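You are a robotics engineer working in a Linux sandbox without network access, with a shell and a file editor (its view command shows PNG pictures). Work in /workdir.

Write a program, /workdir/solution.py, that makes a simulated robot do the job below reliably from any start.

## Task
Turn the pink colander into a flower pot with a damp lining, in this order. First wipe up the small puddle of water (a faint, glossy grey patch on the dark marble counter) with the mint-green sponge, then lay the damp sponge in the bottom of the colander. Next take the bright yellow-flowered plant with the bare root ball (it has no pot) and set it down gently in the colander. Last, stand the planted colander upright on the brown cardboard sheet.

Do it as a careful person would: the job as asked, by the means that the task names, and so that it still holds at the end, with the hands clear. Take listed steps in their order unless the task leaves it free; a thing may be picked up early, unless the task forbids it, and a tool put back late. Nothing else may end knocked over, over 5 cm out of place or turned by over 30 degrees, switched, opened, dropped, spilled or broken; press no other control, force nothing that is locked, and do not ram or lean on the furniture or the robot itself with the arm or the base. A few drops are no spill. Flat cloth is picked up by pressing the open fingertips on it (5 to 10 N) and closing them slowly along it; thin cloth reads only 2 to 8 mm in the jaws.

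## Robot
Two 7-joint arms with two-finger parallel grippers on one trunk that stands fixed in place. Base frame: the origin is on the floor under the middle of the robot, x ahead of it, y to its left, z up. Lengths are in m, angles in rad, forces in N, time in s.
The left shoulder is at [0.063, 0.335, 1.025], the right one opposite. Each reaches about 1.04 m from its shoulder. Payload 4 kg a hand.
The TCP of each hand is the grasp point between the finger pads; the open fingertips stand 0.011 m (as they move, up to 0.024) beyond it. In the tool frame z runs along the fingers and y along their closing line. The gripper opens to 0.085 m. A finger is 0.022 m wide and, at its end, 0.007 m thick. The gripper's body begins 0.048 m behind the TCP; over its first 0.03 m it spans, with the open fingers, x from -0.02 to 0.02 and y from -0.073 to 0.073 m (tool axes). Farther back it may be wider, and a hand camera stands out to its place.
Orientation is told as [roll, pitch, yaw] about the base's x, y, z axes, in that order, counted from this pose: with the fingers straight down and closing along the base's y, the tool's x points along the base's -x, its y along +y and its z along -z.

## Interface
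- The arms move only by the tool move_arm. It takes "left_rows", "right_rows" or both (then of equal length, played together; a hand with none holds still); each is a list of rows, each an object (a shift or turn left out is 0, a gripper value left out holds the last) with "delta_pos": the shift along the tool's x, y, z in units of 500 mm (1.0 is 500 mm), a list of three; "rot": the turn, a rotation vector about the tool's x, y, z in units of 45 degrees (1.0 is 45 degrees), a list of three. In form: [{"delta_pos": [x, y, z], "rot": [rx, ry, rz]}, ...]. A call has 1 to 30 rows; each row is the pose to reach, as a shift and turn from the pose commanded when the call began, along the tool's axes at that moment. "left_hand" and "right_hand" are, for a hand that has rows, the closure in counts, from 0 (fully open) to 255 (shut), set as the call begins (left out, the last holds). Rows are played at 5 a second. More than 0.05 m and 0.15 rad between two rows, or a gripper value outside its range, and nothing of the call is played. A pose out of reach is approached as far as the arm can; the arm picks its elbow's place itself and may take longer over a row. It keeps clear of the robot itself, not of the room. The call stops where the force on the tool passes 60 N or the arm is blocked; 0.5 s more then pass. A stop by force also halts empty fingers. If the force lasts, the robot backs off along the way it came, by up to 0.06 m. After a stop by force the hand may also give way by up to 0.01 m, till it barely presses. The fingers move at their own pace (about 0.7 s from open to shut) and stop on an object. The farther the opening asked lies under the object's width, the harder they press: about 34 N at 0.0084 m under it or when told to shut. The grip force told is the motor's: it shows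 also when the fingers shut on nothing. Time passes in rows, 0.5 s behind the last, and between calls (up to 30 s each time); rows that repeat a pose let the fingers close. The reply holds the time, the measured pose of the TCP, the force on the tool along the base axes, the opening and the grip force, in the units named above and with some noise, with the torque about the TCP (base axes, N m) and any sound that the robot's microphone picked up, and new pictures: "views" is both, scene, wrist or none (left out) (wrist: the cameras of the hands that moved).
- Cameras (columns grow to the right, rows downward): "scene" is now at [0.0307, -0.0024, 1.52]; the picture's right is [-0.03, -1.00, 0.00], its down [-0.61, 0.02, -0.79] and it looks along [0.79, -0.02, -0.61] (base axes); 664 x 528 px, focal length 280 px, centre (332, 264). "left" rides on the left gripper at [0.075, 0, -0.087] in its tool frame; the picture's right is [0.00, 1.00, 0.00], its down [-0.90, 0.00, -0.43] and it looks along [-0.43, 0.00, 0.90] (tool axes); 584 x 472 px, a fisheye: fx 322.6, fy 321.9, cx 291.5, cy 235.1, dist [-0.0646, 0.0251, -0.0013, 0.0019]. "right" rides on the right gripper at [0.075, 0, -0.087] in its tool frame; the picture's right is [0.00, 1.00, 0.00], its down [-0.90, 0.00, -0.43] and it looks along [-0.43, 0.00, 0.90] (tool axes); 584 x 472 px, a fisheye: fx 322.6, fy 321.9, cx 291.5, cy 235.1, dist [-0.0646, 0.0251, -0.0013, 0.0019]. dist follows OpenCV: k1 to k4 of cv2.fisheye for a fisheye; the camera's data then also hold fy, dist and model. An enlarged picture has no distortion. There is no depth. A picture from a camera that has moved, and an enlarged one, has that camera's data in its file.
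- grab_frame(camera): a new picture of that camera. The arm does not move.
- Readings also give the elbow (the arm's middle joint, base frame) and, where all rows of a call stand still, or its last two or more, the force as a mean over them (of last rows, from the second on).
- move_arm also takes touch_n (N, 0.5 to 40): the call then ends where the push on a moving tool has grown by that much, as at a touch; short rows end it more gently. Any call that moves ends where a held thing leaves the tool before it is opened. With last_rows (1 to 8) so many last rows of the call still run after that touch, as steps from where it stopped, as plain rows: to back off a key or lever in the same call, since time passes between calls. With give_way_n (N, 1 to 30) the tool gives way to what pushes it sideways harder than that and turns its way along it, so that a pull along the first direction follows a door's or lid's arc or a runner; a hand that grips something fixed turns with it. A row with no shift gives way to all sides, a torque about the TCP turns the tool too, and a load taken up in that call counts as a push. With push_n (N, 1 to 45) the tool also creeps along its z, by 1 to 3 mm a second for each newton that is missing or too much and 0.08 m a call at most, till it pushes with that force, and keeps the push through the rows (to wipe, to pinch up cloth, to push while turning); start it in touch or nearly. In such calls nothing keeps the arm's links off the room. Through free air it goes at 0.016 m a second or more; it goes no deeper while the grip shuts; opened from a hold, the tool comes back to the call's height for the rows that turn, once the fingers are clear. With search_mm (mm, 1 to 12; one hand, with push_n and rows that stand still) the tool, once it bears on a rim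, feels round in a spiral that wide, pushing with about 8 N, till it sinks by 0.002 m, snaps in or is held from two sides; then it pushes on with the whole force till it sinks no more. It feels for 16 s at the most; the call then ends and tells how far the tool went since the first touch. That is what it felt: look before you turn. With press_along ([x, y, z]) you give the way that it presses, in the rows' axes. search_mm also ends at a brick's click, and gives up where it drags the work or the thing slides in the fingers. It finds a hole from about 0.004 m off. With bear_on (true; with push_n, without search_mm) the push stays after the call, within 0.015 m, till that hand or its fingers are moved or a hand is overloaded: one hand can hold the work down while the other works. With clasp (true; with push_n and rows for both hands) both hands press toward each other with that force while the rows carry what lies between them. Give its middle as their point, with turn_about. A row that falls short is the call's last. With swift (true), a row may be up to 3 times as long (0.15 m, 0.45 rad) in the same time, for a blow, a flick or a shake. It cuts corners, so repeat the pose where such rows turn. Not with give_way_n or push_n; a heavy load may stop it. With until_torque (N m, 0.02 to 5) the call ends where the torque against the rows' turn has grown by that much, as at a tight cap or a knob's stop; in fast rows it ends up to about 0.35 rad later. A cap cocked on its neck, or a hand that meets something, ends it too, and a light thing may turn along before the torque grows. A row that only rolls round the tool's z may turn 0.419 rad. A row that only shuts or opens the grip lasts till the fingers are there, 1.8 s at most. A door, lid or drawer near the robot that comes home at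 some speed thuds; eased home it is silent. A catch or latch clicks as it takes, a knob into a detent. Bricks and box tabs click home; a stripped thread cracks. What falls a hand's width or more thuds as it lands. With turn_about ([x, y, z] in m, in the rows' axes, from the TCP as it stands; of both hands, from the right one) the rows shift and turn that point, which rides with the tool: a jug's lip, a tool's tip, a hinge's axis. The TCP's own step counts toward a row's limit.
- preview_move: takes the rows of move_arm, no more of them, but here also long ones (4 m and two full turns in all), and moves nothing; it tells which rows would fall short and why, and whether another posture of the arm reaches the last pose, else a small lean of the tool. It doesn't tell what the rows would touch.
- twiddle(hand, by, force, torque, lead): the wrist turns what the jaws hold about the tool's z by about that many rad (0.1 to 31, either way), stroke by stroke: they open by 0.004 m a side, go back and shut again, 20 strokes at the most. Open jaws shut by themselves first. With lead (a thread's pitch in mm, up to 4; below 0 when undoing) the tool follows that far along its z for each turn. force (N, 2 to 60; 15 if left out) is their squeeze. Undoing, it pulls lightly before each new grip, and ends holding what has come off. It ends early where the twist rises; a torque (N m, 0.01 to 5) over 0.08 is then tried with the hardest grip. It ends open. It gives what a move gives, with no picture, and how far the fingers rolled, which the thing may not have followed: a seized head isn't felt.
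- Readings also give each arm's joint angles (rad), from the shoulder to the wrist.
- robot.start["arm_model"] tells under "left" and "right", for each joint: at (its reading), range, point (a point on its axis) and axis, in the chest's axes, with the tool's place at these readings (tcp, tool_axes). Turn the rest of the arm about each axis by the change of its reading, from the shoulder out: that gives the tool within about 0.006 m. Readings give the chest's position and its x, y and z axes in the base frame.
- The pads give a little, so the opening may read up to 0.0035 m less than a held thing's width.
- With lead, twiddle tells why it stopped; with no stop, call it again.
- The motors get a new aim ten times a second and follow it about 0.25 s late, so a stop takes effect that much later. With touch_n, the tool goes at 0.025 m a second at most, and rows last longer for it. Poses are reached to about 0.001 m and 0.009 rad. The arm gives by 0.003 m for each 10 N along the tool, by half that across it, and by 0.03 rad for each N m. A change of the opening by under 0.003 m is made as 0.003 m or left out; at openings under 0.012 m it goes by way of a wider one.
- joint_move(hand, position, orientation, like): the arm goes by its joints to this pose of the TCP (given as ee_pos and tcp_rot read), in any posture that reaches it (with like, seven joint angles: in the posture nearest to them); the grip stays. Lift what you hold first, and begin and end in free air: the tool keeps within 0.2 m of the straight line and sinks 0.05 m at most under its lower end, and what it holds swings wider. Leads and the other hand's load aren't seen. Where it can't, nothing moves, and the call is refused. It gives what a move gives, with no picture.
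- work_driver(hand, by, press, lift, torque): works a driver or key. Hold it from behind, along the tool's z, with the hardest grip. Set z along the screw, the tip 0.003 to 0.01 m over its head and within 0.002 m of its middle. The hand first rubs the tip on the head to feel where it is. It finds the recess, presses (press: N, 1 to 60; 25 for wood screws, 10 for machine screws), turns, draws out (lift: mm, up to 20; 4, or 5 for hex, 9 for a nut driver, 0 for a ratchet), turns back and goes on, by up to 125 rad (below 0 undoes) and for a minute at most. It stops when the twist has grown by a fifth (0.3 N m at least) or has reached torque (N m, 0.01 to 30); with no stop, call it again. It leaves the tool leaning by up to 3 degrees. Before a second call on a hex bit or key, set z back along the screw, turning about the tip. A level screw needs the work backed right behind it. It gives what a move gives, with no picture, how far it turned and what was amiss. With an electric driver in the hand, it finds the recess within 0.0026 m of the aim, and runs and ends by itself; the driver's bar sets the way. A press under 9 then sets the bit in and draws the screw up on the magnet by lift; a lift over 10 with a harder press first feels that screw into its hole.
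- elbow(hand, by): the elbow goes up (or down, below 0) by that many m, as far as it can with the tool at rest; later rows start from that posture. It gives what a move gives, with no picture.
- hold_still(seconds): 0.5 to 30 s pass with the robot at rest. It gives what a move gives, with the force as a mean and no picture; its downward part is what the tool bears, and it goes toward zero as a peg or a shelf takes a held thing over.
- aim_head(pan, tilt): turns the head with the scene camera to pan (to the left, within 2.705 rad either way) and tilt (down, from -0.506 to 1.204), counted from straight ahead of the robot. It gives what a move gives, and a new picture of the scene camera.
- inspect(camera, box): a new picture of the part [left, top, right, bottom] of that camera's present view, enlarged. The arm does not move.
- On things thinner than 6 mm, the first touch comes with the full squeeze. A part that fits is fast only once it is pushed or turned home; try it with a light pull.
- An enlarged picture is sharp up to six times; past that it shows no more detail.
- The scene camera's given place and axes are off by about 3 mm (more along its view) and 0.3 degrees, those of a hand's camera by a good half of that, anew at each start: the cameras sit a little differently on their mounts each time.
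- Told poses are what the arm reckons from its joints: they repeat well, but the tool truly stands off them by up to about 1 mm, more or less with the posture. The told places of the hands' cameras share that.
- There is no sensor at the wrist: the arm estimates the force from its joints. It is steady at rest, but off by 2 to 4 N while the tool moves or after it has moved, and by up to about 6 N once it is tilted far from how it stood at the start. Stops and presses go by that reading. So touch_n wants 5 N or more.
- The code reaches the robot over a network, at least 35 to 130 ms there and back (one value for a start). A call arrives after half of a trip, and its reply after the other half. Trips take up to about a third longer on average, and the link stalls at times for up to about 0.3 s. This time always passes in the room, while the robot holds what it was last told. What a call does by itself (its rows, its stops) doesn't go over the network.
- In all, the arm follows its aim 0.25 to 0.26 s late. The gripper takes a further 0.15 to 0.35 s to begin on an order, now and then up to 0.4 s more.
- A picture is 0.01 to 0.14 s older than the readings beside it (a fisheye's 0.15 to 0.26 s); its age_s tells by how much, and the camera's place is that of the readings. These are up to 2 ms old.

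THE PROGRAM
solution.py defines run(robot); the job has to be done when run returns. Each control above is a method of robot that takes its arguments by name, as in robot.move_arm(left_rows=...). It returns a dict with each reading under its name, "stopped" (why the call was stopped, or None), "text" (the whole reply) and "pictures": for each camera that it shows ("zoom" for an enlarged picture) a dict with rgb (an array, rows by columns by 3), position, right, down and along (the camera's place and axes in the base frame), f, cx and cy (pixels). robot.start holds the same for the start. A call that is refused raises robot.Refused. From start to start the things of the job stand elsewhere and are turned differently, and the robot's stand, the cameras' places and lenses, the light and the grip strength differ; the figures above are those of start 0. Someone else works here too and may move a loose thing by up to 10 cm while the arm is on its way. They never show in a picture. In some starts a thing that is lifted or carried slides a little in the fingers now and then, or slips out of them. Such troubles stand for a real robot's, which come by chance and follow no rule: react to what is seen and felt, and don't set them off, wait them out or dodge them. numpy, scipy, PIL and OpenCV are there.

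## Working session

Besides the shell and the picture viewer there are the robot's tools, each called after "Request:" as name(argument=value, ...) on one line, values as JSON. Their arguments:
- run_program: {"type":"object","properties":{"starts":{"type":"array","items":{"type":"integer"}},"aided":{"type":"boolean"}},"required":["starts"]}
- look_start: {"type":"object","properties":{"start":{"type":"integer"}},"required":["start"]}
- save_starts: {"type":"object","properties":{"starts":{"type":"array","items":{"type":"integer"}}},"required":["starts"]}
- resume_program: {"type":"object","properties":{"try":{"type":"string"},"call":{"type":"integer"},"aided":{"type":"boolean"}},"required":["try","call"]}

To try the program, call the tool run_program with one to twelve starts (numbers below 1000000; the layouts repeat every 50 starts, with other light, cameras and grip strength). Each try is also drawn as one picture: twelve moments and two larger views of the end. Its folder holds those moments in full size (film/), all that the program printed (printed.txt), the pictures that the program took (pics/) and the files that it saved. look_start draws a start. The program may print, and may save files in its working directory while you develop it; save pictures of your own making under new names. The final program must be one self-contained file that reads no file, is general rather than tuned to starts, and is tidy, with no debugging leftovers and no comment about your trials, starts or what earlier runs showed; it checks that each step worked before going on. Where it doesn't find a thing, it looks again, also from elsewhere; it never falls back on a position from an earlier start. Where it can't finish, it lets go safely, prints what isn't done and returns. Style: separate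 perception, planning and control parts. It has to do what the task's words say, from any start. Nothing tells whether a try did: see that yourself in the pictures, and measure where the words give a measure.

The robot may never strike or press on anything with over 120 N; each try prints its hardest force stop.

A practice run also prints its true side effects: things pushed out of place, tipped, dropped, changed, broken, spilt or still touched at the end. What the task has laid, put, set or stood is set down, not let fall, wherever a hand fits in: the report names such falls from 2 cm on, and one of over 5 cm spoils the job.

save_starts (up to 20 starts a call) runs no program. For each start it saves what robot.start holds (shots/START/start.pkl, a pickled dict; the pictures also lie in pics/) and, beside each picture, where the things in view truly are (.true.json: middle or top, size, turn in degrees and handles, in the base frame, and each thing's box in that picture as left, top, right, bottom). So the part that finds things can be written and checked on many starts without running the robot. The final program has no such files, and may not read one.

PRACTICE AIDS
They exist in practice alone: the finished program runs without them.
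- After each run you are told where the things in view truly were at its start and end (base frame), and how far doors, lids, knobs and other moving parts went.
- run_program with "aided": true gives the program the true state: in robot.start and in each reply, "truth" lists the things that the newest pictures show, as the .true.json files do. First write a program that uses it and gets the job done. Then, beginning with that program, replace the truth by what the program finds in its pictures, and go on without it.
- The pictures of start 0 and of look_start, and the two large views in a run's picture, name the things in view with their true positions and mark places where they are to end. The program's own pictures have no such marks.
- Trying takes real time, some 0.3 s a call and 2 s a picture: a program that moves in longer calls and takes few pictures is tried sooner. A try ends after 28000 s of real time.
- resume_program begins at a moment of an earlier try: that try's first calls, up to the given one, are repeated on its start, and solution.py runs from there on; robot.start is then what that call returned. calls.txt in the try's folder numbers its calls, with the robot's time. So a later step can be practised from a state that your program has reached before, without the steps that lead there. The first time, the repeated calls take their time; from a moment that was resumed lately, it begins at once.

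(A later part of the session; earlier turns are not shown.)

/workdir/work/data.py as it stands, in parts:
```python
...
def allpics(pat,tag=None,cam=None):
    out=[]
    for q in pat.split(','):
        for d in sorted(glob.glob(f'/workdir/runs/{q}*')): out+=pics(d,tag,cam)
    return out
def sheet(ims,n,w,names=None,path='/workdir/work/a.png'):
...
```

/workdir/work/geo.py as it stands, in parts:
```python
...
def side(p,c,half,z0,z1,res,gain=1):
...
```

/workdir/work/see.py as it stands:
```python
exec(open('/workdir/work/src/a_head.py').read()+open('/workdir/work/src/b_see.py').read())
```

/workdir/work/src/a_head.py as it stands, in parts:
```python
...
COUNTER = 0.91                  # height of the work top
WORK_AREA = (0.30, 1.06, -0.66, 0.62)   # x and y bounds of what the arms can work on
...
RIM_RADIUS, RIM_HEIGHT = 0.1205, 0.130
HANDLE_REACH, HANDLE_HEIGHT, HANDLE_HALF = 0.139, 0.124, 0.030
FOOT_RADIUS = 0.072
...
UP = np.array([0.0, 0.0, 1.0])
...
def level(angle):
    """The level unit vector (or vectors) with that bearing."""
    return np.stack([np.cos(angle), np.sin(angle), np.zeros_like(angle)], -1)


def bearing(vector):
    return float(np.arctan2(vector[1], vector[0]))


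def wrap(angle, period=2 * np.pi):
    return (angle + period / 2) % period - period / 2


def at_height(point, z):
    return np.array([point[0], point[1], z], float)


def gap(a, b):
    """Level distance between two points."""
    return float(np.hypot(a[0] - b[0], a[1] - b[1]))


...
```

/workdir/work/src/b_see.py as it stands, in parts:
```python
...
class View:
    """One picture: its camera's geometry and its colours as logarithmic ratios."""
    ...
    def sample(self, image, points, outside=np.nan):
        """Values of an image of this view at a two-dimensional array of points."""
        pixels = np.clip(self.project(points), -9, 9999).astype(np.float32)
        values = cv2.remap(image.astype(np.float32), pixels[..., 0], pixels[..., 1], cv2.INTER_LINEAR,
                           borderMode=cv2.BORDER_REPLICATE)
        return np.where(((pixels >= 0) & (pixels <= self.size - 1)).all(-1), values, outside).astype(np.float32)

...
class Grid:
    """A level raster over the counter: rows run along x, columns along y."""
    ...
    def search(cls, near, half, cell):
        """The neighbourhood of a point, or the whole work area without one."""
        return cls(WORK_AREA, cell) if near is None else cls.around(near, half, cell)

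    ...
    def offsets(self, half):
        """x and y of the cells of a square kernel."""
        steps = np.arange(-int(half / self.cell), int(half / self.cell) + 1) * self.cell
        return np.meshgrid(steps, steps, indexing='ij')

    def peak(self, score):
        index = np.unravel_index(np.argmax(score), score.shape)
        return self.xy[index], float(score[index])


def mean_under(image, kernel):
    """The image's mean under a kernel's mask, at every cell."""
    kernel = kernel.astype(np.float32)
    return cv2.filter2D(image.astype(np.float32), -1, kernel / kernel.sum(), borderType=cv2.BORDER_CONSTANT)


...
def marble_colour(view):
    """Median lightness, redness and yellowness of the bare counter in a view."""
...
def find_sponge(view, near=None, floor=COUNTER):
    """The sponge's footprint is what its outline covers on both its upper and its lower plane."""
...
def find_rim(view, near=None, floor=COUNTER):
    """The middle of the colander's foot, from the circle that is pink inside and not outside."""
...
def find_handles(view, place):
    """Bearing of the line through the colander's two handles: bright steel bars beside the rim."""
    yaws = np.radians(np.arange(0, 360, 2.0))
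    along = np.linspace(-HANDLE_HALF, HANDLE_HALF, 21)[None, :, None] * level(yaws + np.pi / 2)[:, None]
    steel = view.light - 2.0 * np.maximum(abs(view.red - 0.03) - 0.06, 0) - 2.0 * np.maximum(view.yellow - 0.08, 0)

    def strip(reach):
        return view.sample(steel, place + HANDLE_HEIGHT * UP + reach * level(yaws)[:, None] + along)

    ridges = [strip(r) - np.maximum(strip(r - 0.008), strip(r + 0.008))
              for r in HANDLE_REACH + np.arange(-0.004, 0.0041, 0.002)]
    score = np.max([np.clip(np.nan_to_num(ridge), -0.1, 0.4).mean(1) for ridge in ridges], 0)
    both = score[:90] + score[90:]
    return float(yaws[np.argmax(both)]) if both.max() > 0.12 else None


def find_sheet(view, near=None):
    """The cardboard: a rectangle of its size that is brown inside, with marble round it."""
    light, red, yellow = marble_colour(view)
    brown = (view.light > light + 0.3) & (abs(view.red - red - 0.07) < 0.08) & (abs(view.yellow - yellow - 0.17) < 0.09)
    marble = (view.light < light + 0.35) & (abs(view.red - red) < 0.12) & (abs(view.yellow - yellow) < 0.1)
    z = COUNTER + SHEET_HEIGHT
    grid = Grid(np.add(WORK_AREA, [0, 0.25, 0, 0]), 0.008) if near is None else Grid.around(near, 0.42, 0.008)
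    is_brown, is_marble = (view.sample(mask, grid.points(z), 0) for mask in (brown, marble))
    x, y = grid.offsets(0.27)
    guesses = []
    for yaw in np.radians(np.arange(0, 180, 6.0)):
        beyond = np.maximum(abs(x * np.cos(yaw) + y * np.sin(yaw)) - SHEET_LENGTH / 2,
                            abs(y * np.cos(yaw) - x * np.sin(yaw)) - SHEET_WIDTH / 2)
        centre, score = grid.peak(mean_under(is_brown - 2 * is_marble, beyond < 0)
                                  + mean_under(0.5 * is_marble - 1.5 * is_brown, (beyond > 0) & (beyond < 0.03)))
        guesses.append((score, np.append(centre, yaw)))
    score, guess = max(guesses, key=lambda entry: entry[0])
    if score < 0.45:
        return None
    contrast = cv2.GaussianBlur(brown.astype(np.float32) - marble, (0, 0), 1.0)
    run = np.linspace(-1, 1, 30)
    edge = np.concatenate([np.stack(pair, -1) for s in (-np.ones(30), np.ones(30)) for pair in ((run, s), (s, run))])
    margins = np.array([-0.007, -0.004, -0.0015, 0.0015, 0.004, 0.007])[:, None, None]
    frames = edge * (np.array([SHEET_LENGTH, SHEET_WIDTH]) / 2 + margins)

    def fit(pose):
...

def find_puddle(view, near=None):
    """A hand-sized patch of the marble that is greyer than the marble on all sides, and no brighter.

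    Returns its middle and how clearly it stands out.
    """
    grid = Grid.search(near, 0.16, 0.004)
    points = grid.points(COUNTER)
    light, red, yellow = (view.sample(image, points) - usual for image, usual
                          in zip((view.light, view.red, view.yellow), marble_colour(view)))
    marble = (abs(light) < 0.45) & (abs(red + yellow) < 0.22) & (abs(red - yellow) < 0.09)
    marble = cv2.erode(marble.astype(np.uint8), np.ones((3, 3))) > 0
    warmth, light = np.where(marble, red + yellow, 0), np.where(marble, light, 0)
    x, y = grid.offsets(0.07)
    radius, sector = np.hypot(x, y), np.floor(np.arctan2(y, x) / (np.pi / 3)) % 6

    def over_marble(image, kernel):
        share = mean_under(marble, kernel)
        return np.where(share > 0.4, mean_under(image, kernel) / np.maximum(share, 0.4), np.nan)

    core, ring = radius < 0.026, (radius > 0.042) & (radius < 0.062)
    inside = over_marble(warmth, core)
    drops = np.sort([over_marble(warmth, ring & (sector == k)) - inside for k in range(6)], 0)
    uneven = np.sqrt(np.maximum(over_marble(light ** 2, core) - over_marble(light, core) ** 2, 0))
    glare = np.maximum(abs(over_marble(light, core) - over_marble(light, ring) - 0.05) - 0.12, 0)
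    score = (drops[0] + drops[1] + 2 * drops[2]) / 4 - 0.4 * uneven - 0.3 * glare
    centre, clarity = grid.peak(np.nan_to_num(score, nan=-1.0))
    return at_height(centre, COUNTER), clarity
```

View /workdir/work/a.png

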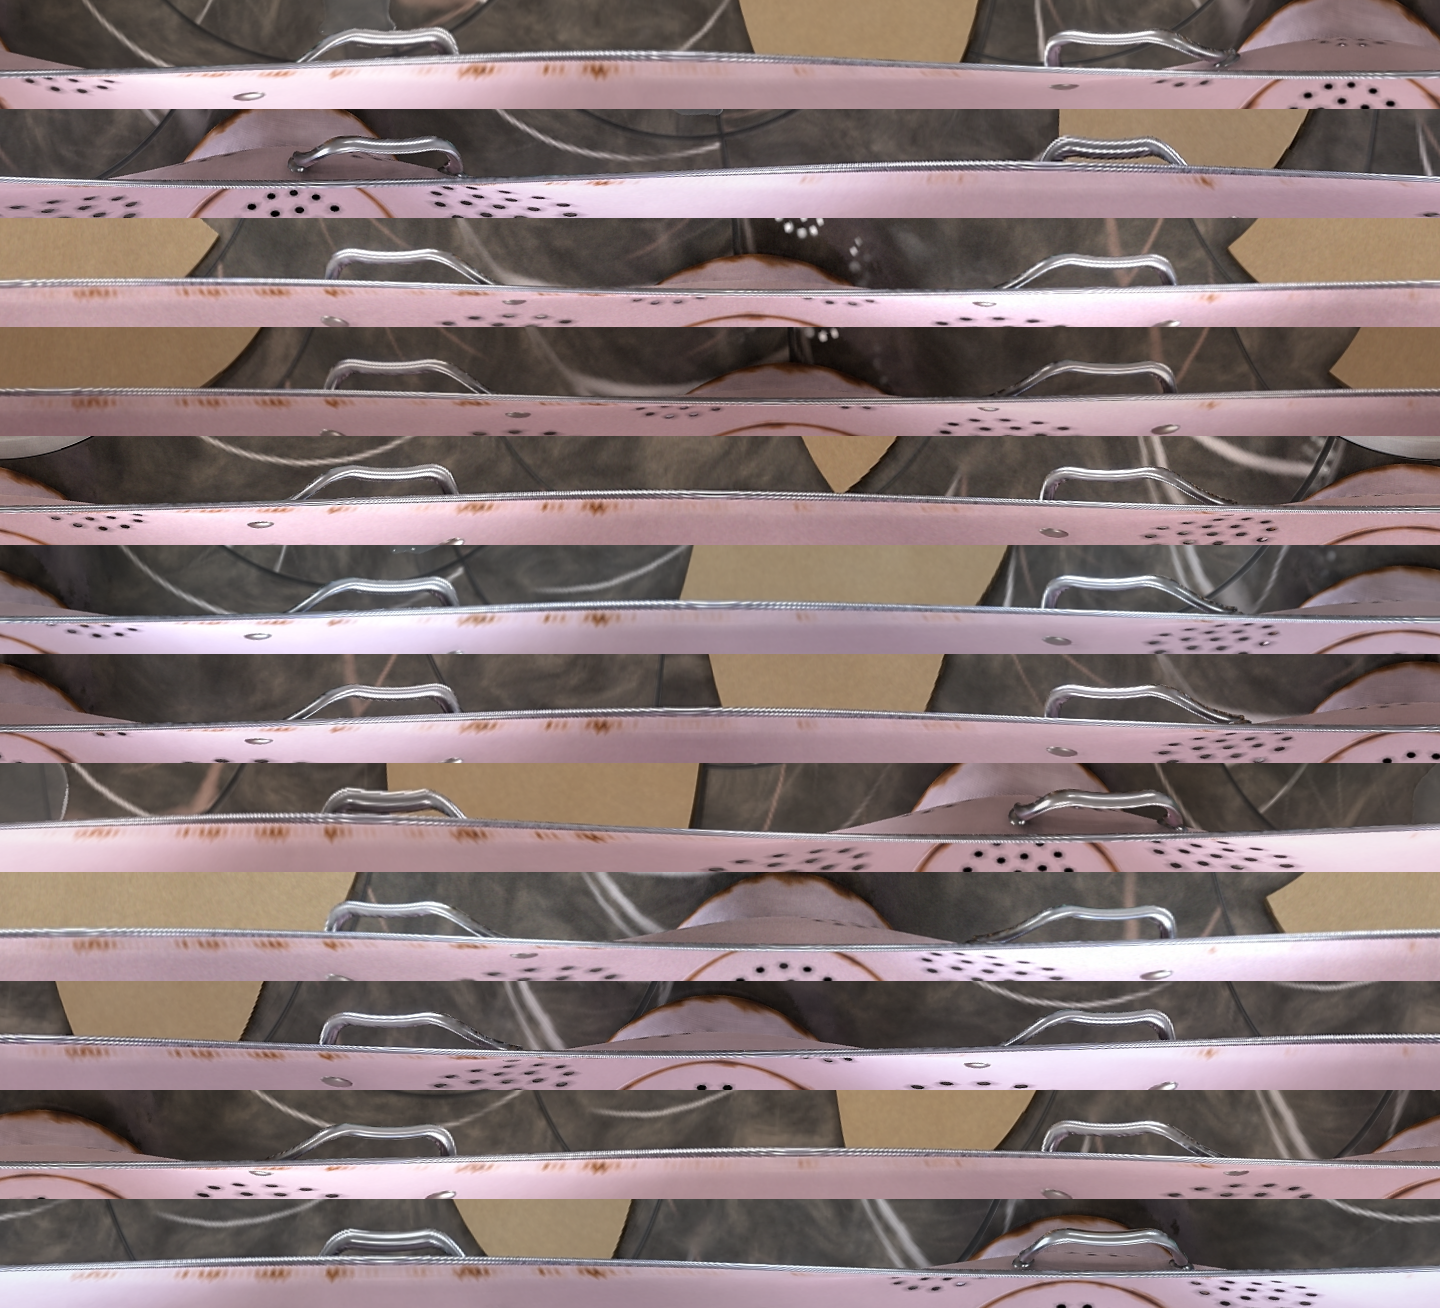

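```bash
cd /workdir/work && python - <<'E'
s=open('src/a_head.py').read()
s=s.replace("HANDLE_REACH, HANDLE_HEIGHT, HANDLE_HALF = 0.139, 0.124, 0.030","HANDLE_REACH, HANDLE_HALF = 0.137, 0.030")
open('src/a_head.py','w').write(s)
s=open('src/b_see.py').read()
a=s.index("    yaws = np.radians(np.arange(0, 360, 2.0))");b=s.index("def find_sheet")
s=s[:a]+'''    light, red, yellow = marble_colour(view)
    steel = (view.light > light + 0.2) & (abs(view.red - red + 0.06) < 0.09) & (view.yellow < yellow + 0.03)
    yaws = np.radians(np.arange(0, 360, 2.0))
    bars = np.linspace(-HANDLE_HALF, HANDLE_HALF, 21)[:, None] * level(yaws + np.pi / 2)[:, None]

    def share(reach):
        return view.sample(steel, place + RIM_HEIGHT * UP + reach * level(yaws)[:, None] + bars, 0).mean(1)

    score = np.mean([share(HANDLE_REACH + d) for d in (-0.002, 0, 0.002)], 0) - share(HANDLE_REACH + 0.012)
    both = np.maximum(score, 0).reshape(2, -1).sum(0)
    if both.max() < 0.55:
        return None
    return bearing(np.maximum(both - 0.7 * both.max(), 0) @ level(2 * yaws[:90])) / 2


'''+s[b:]
open('src/b_see.py','w').write(s)
E
cat > t_see.py <<'E'
from data import *
from see import *
import time
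np.set_printoptions(precision=0,suppress=True,linewidth=170)
def sy(t):
    c=np.array(t['corners']);e=sorted([c[1]-c[0],c[2]-c[1]],key=np.linalg.norm)[1];return bearing(e)
mm=lambda a,b:None if a is None else np.round((np.array(a[:2])-b[:2])*1000)
dg=lambda a,b:None if a is None else round(np.degrees(wrap(a-b,np.pi)))
for tag in sys.argv[2:]:
  print(tag)
  for p in allpics(sys.argv[1],tag):
    T=p['truth'];v=View(p);t=time.time();o=[]
    s=find_sponge(v);o+=['sp',s and mm(s.place,T['mint sponge']['centre']),s and dg(s.yaw,sy(T['mint sponge']))]
    c=find_rim(v);o+=['rim',mm(c,T['colander']['centre']),None if c is None else dg(find_handles(v,c),np.radians(T['colander']['yaw']+8))]
    s=find_sheet(v);o+=['sheet',s and mm(s.place,T['spray card']['top']),s and dg(s.yaw,np.radians(T['spray card']['yaw']))]
    print(p['run'][4:],*o,'%.1fs'%(time.time()-t))
E
python t_see.py 019 survey col wr2
```

```text
survey
start0 sp [ 7. -1.] 1 rim [6. 1.] 1 sheet [8. 1.] 0 0.2s
start1 sp [1. 1.] -1 rim [5. 4.] None sheet [6. 2.] 0 0.1s
start11 sp [-3. 14.] 1 rim [-6.  8.] -2 sheet [-7. 13.] 0 0.2s
start12 sp [-4.  5.] 0 rim [-6.  1.] -1 sheet [-7.  2.] 0 0.1s
start2 sp [-0.  3.] 0 rim [1. 6.] -2 sheet [2. 4.] -1 0.1s
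start3 sp [-1.  4.] 0 rim [-4.  2.] 0 sheet [-1.  4.] 0 0.1s
start4 sp [-1.  3.] 1 rim [-1.  5.] 1 sheet [1. 5.] 0 0.1s
start5 sp [9. 1.] 1 rim [7. 3.] -7 sheet [10.  5.] 0 0.1s
start6 sp [-5.  2.] 0 rim [-6. -0.] 1 sheet [-4.  1.] 0 0.2s
start7 sp [ 8. -4.] 0 rim [10.  0.] 3 sheet [11. -2.] 0 0.2s
start8 sp [-3.  3.] 0 rim [-3. -0.] 0 sheet [-3.  0.] 0 0.2s
start9 sp [-3.  7.] -1 rim [-2.  4.] -1 sheet [-4.  5.] 0 0.1s
col
start0 sp None None rim [ 4. -1.] -1 sheet None None 0.1s
start1 sp None None rim [1. 1.] -3 sheet None None 0.1s
start11 sp None None rim [-4.  7.] 0 sheet None None 0.1s
start12 sp None None rim [-6. -0.] 0 sheet [-9.  1.] 0 0.1s
start2 sp None None rim [-1.  4.] -1 sheet None None 0.1s
start3 sp None None rim [-5.  2.] 0 sheet None None 0.1s
start4 sp None None rim [-2.  2.] -1 sheet None None 0.1s
start5 sp None None rim [5. 1.] -5 sheet None None 0.1s
start6 sp None None rim [-6. -1.] 0 sheet [-7. -1.] -1 0.2s
start7 sp None None rim [ 7. -3.] -4 sheet None None 0.1s
start8 sp None None rim [-4. -1.] 2 sheet None None 0.1s
start9 sp None None rim [-3.  3.] -13 sheet None None 0.1s
wr2
start0 sp [2. 1.] 0 rim [2. 4.] -4 sheet [11.  5.] 1 0.2s
start1 sp [-1. -2.] 0 rim [1. 1.] -3 sheet [ 4. -1.] 0 0.2s
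start11 sp [-0. -1.] 0 rim None None sheet [3. 3.] 0 0.2s
start12 sp [ 6. -1.] 0 rim None None sheet [21.  4.] 1 0.2s
start2 sp [ 2. -0.] 0 rim [13. 19.] None sheet [5. 2.] -1 0.2s
start3 sp [2. 1.] -1 rim [3. 4.] 3 sheet [6. 1.] -1 0.2s
start4 sp [ 1. -1.] 0 rim None None sheet [-0.  3.] 0 0.2s
start5 sp [ 0. -2.] 0 rim [-0. -0.] 69 sheet [ 2. -2.] 0 0.2s
start6 sp [2. 2.] 1 rim None None sheet [-1.  5.] 0 0.2s
start7 sp [4. 1.] 0 rim [ 1. -2.] -26 sheet [ 5. -1.] 0 0.2s
start8 sp [ 2. -1.] 1 rim [ 6. 13.] -17 sheet [1. 2.] 0 0.2s
start9 sp [2. 2.] 0 rim [5. 9.] 54 sheet [10.  8.] 0 0.2s
```

```bash
cd /workdir/work && cat > a.py <<'E'
from data import *
from see import *
np.set_printoptions(precision=3,suppress=True,linewidth=170)
def maps(view,grid):
    points = grid.points(COUNTER)
    light, red, yellow = (view.sample(image, points) - usual for image, usual in zip((view.light, view.red, view.yellow), marble_colour(view)))
    marble = (abs(light) < 0.45) & (abs(red + yellow) < 0.22) & (abs(red - yellow) < 0.09)
    marble = cv2.erode(marble.astype(np.uint8), np.ones((3, 3))) > 0
    warmth, light = np.where(marble, red + yellow, 0), np.where(marble, light, 0)
    x, y = grid.offsets(0.07)
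    radius, sector = np.hypot(x, y), np.floor(np.arctan2(y, x) / (np.pi / 3)) % 6
    def om(image, kernel):
        share = mean_under(marble, kernel)
        return np.where(share > 0.4, mean_under(image, kernel) / np.maximum(share, 0.4), np.nan)
    core, ring = radius < 0.026, (radius > 0.042) & (radius < 0.062)
    inside = om(warmth, core)
    drops = np.sort([om(warmth, ring & (sector == k)) - inside for k in range(6)], 0)
    sd=lambda im,k:np.sqrt(np.maximum(om(im ** 2, k) - om(im, k) ** 2, 0))
    F=dict(d0=drops[0],d2=drops[2],wc=inside,wr=om(warmth,ring),lc=om(light,core),lr=om(light,ring),sl=sd(light,core),sw=sd(warmth,core),slr=sd(light,ring),mc=mean_under(marble,core),mr=mean_under(marble,ring))
    return (drops[0] + drops[1] + 2 * drops[2]) / 4-.4*F['sl'],F,warmth,marble
ims=[]
for p in allpics('019','survey')[::2]:
    v=View(p);g=Grid(WORK_AREA,.004);s,F,w,m=maps(v,g);s=np.nan_to_num(s,nan=-1);pu=np.array(p['truth']['mint sponge']['centre'][:2])+[.145,.02]
    im=np.dstack([np.clip(128+w*700,0,255)]*3)*m[...,None];im[~m]=(0,0,90);ims.append(im[::-1,::-1])
    print(p['run'],list(F))
    for k in range(4):
        i=np.unravel_index(s.argmax(),s.shape);print('   ',g.xy[i],'*' if gap(g.xy[i],pu)<.03 else ' ','%.3f'%s[i],np.array([f[i] for f in F.values()]));s[np.linalg.norm(g.xy-g.xy[i],axis=-1)<.08]=-1
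sheet(ims,3,580)
E
python a.py
```

```text
019_start0 ['d0', 'd2', 'wc', 'wr', 'lc', 'lr', 'sl', 'sw', 'slr', 'mc', 'mr']
    [0.904 0.364]   0.096 [ 0.019  0.145 -0.133 -0.031 -0.233 -0.106  0.038  0.011  0.138  0.416  0.515]
    [0.664 0.38 ]   0.093 [ 0.106  0.149 -0.053    nan -0.124    nan  0.09   0.044    nan  0.431  0.322]
    [ 0.404 -0.636]   0.077 [ 0.099  0.127 -0.117 -0.001 -0.113 -0.095  0.095  0.042  0.092  0.825  0.407]
    [ 0.712 -0.416] * 0.076 [ 0.065  0.096 -0.118 -0.025  0.192  0.113  0.028  0.008  0.108  1.     0.782]
019_start11 ['d0', 'd2', 'wc', 'wr', 'lc', 'lr', 'sl', 'sw', 'slr', 'mc', 'mr']
    [0.86  0.476]   0.118 [ 0.009  0.205 -0.162 -0.04  -0.147 -0.14   0.04   0.014  0.106  0.423  0.482]
    [ 0.328 -0.556]   0.088 [ 0.083  0.151 -0.116  0.001 -0.091 -0.055  0.098  0.046  0.08   0.737  0.585]
    [ 0.524 -0.66 ]   0.075 [ 0.018  0.189 -0.062  0.028 -0.076 -0.038  0.105  0.024  0.136  0.547  0.49 ]
    [1.036 0.168]   0.070 [-0.001  0.124  0.011    nan  0.084    nan  0.048  0.018    nan  0.964  0.397]
019_start2 ['d0', 'd2', 'wc', 'wr', 'lc', 'lr', 'sl', 'sw', 'slr', 'mc', 'mr']
    [0.896 0.412]   0.135 [ 0.004  0.192 -0.131    nan -0.178    nan  0.023  0.014    nan  0.445  0.39 ]
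    [ 0.648 -0.344] * 0.061 [ 0.066  0.081 -0.109 -0.015  0.132  0.04   0.032  0.012  0.141  1.     0.977]
    [0.684 0.392]   0.061 [ 0.05   0.136 -0.087    nan  0.088    nan  0.087  0.032    nan  0.474  0.377]
    [0.972 0.448]   0.045 [ 0.009  0.095 -0.127 -0.104 -0.221 -0.16   0.044  0.016  0.116  0.766  0.558]
019_start4 ['d0', 'd2', 'wc', 'wr', 'lc', 'lr', 'sl', 'sw', 'slr', 'mc', 'mr']
    [0.956 0.42 ]   0.119 [ 0.014  0.168 -0.118 -0.035 -0.163 -0.13   0.016  0.006  0.083  0.547  0.522]
    [ 0.704 -0.352] * 0.063 [ 0.059  0.089 -0.106 -0.015  0.152  0.05   0.035  0.01   0.127  1.     0.9  ]
    [1.056 0.44 ]   0.050 [ 0.017  0.101 -0.134    nan -0.297    nan  0.043  0.017    nan  0.533  0.382]
    [0.784 0.428]   0.045 [ 0.002  0.117 -0.058    nan  0.164    nan  0.107  0.052    nan  0.518  0.27 ]
019_start6 ['d0', 'd2', 'wc', 'wr', 'lc', 'lr', 'sl', 'sw', 'slr', 'mc', 'mr']
    [0.912 0.408]   0.120 [ 0.02   0.176 -0.143    nan -0.17     nan  0.028  0.011    nan  0.409  0.385]
    [1.052 0.44 ]   0.054 [ 0.002  0.11  -0.139    nan -0.298    nan  0.025  0.019    nan  0.496  0.382]
    [ 0.692 -0.352] * 0.054 [ 0.045  0.076 -0.102 -0.022  0.14   0.086  0.026  0.013  0.133  1.     0.955]
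    [ 0.608 -0.608]   0.050 [-0.015  0.186 -0.034 -0.01   0.04   0.029  0.103  0.02   0.129  0.489  0.498]
019_start8 ['d0', 'd2', 'wc', 'wr', 'lc', 'lr', 'sl', 'sw', 'slr', 'mc', 'mr']
    [0.892 0.412]   0.136 [ 0.009  0.194 -0.14  -0.053 -0.193 -0.129  0.012  0.009  0.104  0.482  0.47 ]
    [ 0.648 -0.352] * 0.063 [ 0.059  0.081 -0.111 -0.019  0.149  0.065  0.031  0.008  0.127  1.     0.92 ]
    [0.984 0.488]   0.046 [ 0.028  0.092 -0.177 -0.11  -0.152 -0.129  0.05   0.024  0.142  0.416  0.582]
    [0.392 0.312]   0.046 [ 0.039  0.106 -0.013  0.053 -0.034  0.003  0.088  0.058  0.08   0.891  0.45 ]
```

View /workdir/work/a.png

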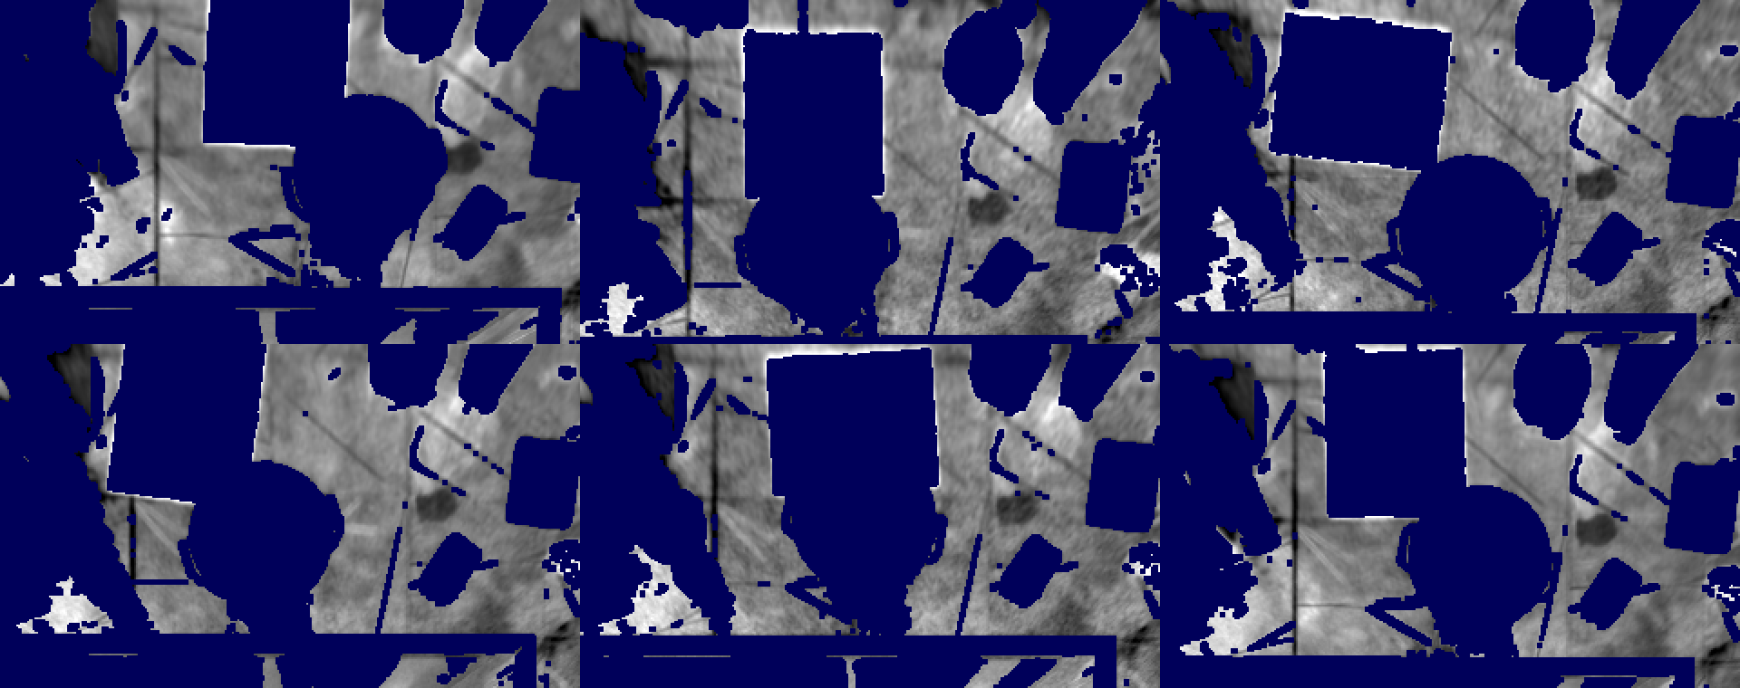

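```bash
cd /workdir/work && python - <<'E'
s=open('src/b_see.py').read()
a=s.index("def find_puddle")
s=s[:a]+'''def puddle_map(view, grid, size=0.026):
    """How much each cell looks like the middle of a wet patch of that radius; NaN where it is hidden.

    Water is smooth, a little lighter than the marble and greyer than the marble on every side.
    """
    points = grid.points(COUNTER)
    light, red, yellow = (view.sample(image, points) - usual for image, usual
                          in zip((view.light, view.red, view.yellow), marble_colour(view)))
    marble = (abs(light) < 0.45) & (abs(red + yellow) < 0.22) & (abs(red - yellow) < 0.09)
    marble = cv2.erode(marble.astype(np.uint8), np.ones((3, 3))) > 0
    warmth, light = np.where(marble, red + yellow, 0), np.where(marble, light, 0)
    x, y = grid.offsets(size + 0.04)
    radius, sector = np.hypot(x, y), np.floor(np.arctan2(y, x) / (np.pi / 3)) % 6
    core, ring = radius < size, (radius > size + 0.016) & (radius < size + 0.036)

    def mean(image, kernel, least=0.4):
        share = mean_under(marble, kernel)
        return np.where(share > least, mean_under(image, kernel) / np.maximum(share, least), np.nan)

    def spread(image):
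        return np.sqrt(np.maximum(mean(image ** 2, core) - mean(image, core) ** 2, 0))

    inside = mean(warmth, core, 0.8)
    drops = np.sort([mean(warmth, ring & (sector == k)) - inside for k in range(6)], 0)
    greyer = np.minimum((drops[0] + drops[2]) / 2, -inside)
    misfit = np.maximum(abs(mean(light, core) - mean(light, ring) - 0.09) - 0.1, 0)
    return greyer - 0.6 * spread(warmth) - 0.3 * spread(light) - 0.4 * misfit


def find_puddle(views, near=None, size=0.026):
    """The patch that looks wet in every view that shows it (glare moves with the camera), or None."""
    grid = Grid.search(near, 0.13, 0.004)
    score = np.fmin.reduce([puddle_map(view, grid, size) for view in views])
    centre, clarity = grid.peak(np.nan_to_num(score, nan=-1.0))
    return at_height(centre, COUNTER) if clarity > 0.028 else None

'''
open('src/b_see.py','w').write(s)
E
cat > a.py <<'E'
from data import *
from see import *
np.set_printoptions(precision=3,suppress=True,linewidth=170)
for tag in ('survey','z2','z4','wr2'):
  for p in allpics('019',tag):
    v=View(p);g=Grid(WORK_AREA,.004);s=np.nan_to_num(puddle_map(v,g),nan=-1);pu=np.array(p['truth']['mint sponge']['centre'][:2])+[.145,.02]
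    d=np.linalg.norm(g.xy-pu,axis=-1);a=g.peak(np.where(d<.05,s,-1));b=g.peak(np.where(d>.05,s,-1))
    print(tag,p['run'][4:],'true %.3f'%a[1],a[0]-pu,'false %.3f'%b[1],b[0]-pu)
E
python a.py
```

```text
survey start0 true 0.069 [ 0.013 -0.012] false 0.069 [0.249 0.78 ]
survey start1 true 0.058 [ 0.005 -0.002] false 0.051 [0.273 0.786]
survey start11 true 0.054 [-0.003  0.012] false 0.043 [0.401 0.896]
survey start12 true 0.061 [0.001 0.006] false 0.080 [0.273 0.774]
survey start2 true 0.056 [0.003 0.002] false 0.071 [0.275 0.778]
survey start3 true 0.044 [0.003 0.008] false 0.061 [0.291 0.78 ]
survey start4 true 0.058 [0.009 0.002] false 0.072 [0.273 0.782]
survey start5 true 0.074 [ 0.017 -0.008] false 0.068 [0.237 0.792]
survey start6 true 0.046 [-0.003  0.002] false 0.071 [0.257 0.778]
survey start7 true 0.058 [ 0.015 -0.004] false 0.063 [0.251 0.784]
survey start8 true 0.059 [-0.001  0.006] false 0.076 [0.275 0.782]
survey start9 true 0.056 [0.003 0.006] false 0.077 [0.259 0.778]
z2 start0 true 0.081 [ 0.009 -0.008] false 0.038 [-0.235 -0.112]
z2 start1 true 0.060 [0.005 0.002] false 0.038 [-0.239 -0.106]
z2 start11 true 0.060 [-0.003  0.016] false 0.007 [-0.239 -0.104]
z2 start12 true 0.074 [-0.007  0.006] false 0.030 [-0.247 -0.102]
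z2 start2 true 0.058 [0.003 0.002] false 0.025 [-0.241 -0.106]
z2 start3 true 0.056 [-0.001  0.004] false 0.020 [-0.241 -0.116]
z2 start4 true 0.065 [0.001 0.002] false 0.042 [-0.239 -0.114]
z2 start5 true 0.093 [ 0.021 -0.008] false 0.037 [-0.239 -0.112]
z2 start6 true 0.061 [-0.007  0.002] false 0.038 [-0.243 -0.114]
z2 start7 true 0.064 [ 0.011 -0.004] false 0.035 [-0.237 -0.116]
z2 start8 true 0.066 [-0.005  0.002] false 0.030 [-0.241 -0.106]
z2 start9 true 0.066 [-0.005  0.006] false 0.039 [-0.241 -0.098]
z4 start0 true 0.078 [ 0.009 -0.012] false -0.007 [ 0.081 -0.088]
z4 start1 true 0.061 [ 0.001 -0.002] false -0.011 [-0.063 -0.162]
z4 start11 true 0.065 [-0.007  0.016] false 0.018 [-0.151 -0.12 ]
z4 start12 true 0.067 [-0.003  0.006] false -0.005 [-0.071 -0.154]
z4 start2 true 0.057 [0.003 0.002] false -0.009 [ 0.275 -0.214]
z4 start3 true 0.055 [-0.001  0.004] false -0.005 [-0.065 -0.156]
z4 start4 true 0.060 [0.001 0.006] false -0.008 [-0.067 -0.158]
z4 start5 true 0.088 [ 0.021 -0.008] false 0.004 [ 0.169 -0.18 ]
z4 start6 true 0.060 [-0.007  0.002] false -0.001 [ 0.181 -0.174]
z4 start7 true 0.062 [ 0.011 -0.004] false -0.008 [-0.061 -0.164]
z4 start8 true 0.066 [-0.005  0.002] false -0.009 [ 0.071 -0.082]
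z4 start9 true 0.065 [-0.005  0.006] false -0.007 [-0.069 -0.154]
wr2 start0 true 0.052 [0.005 0.012] false 0.125 [-0.295  0.04 ]
wr2 start1 true 0.048 [0.005 0.002] false 0.085 [-0.231 -0.226]
wr2 start11 true 0.050 [0.009 0.004] false 0.084 [-0.235 -0.228]
wr2 start12 true 0.052 [0.013 0.002] false 0.073 [-0.223 -0.222]
wr2 start2 true 0.050 [0.007 0.002] false 0.109 [-0.293  0.03 ]
wr2 start3 true 0.056 [0.011 0.012] false 0.139 [-0.297  0.048]
wr2 start4 true 0.049 [0.009 0.002] false 0.103 [-0.299  0.034]
wr2 start5 true 0.058 [0.009 0.008] false 0.129 [-0.299  0.04 ]
wr2 start6 true 0.048 [0.009 0.006] false 0.095 [-0.303  0.002]
wr2 start7 true 0.051 [0.003 0.012] false 0.106 [-0.293  0.036]
wr2 start8 true 0.056 [0.007 0.002] false 0.114 [-0.293  0.026]
wr2 start9 true 0.050 [0.011 0.006] false 0.115 [-0.301  0.018]
```

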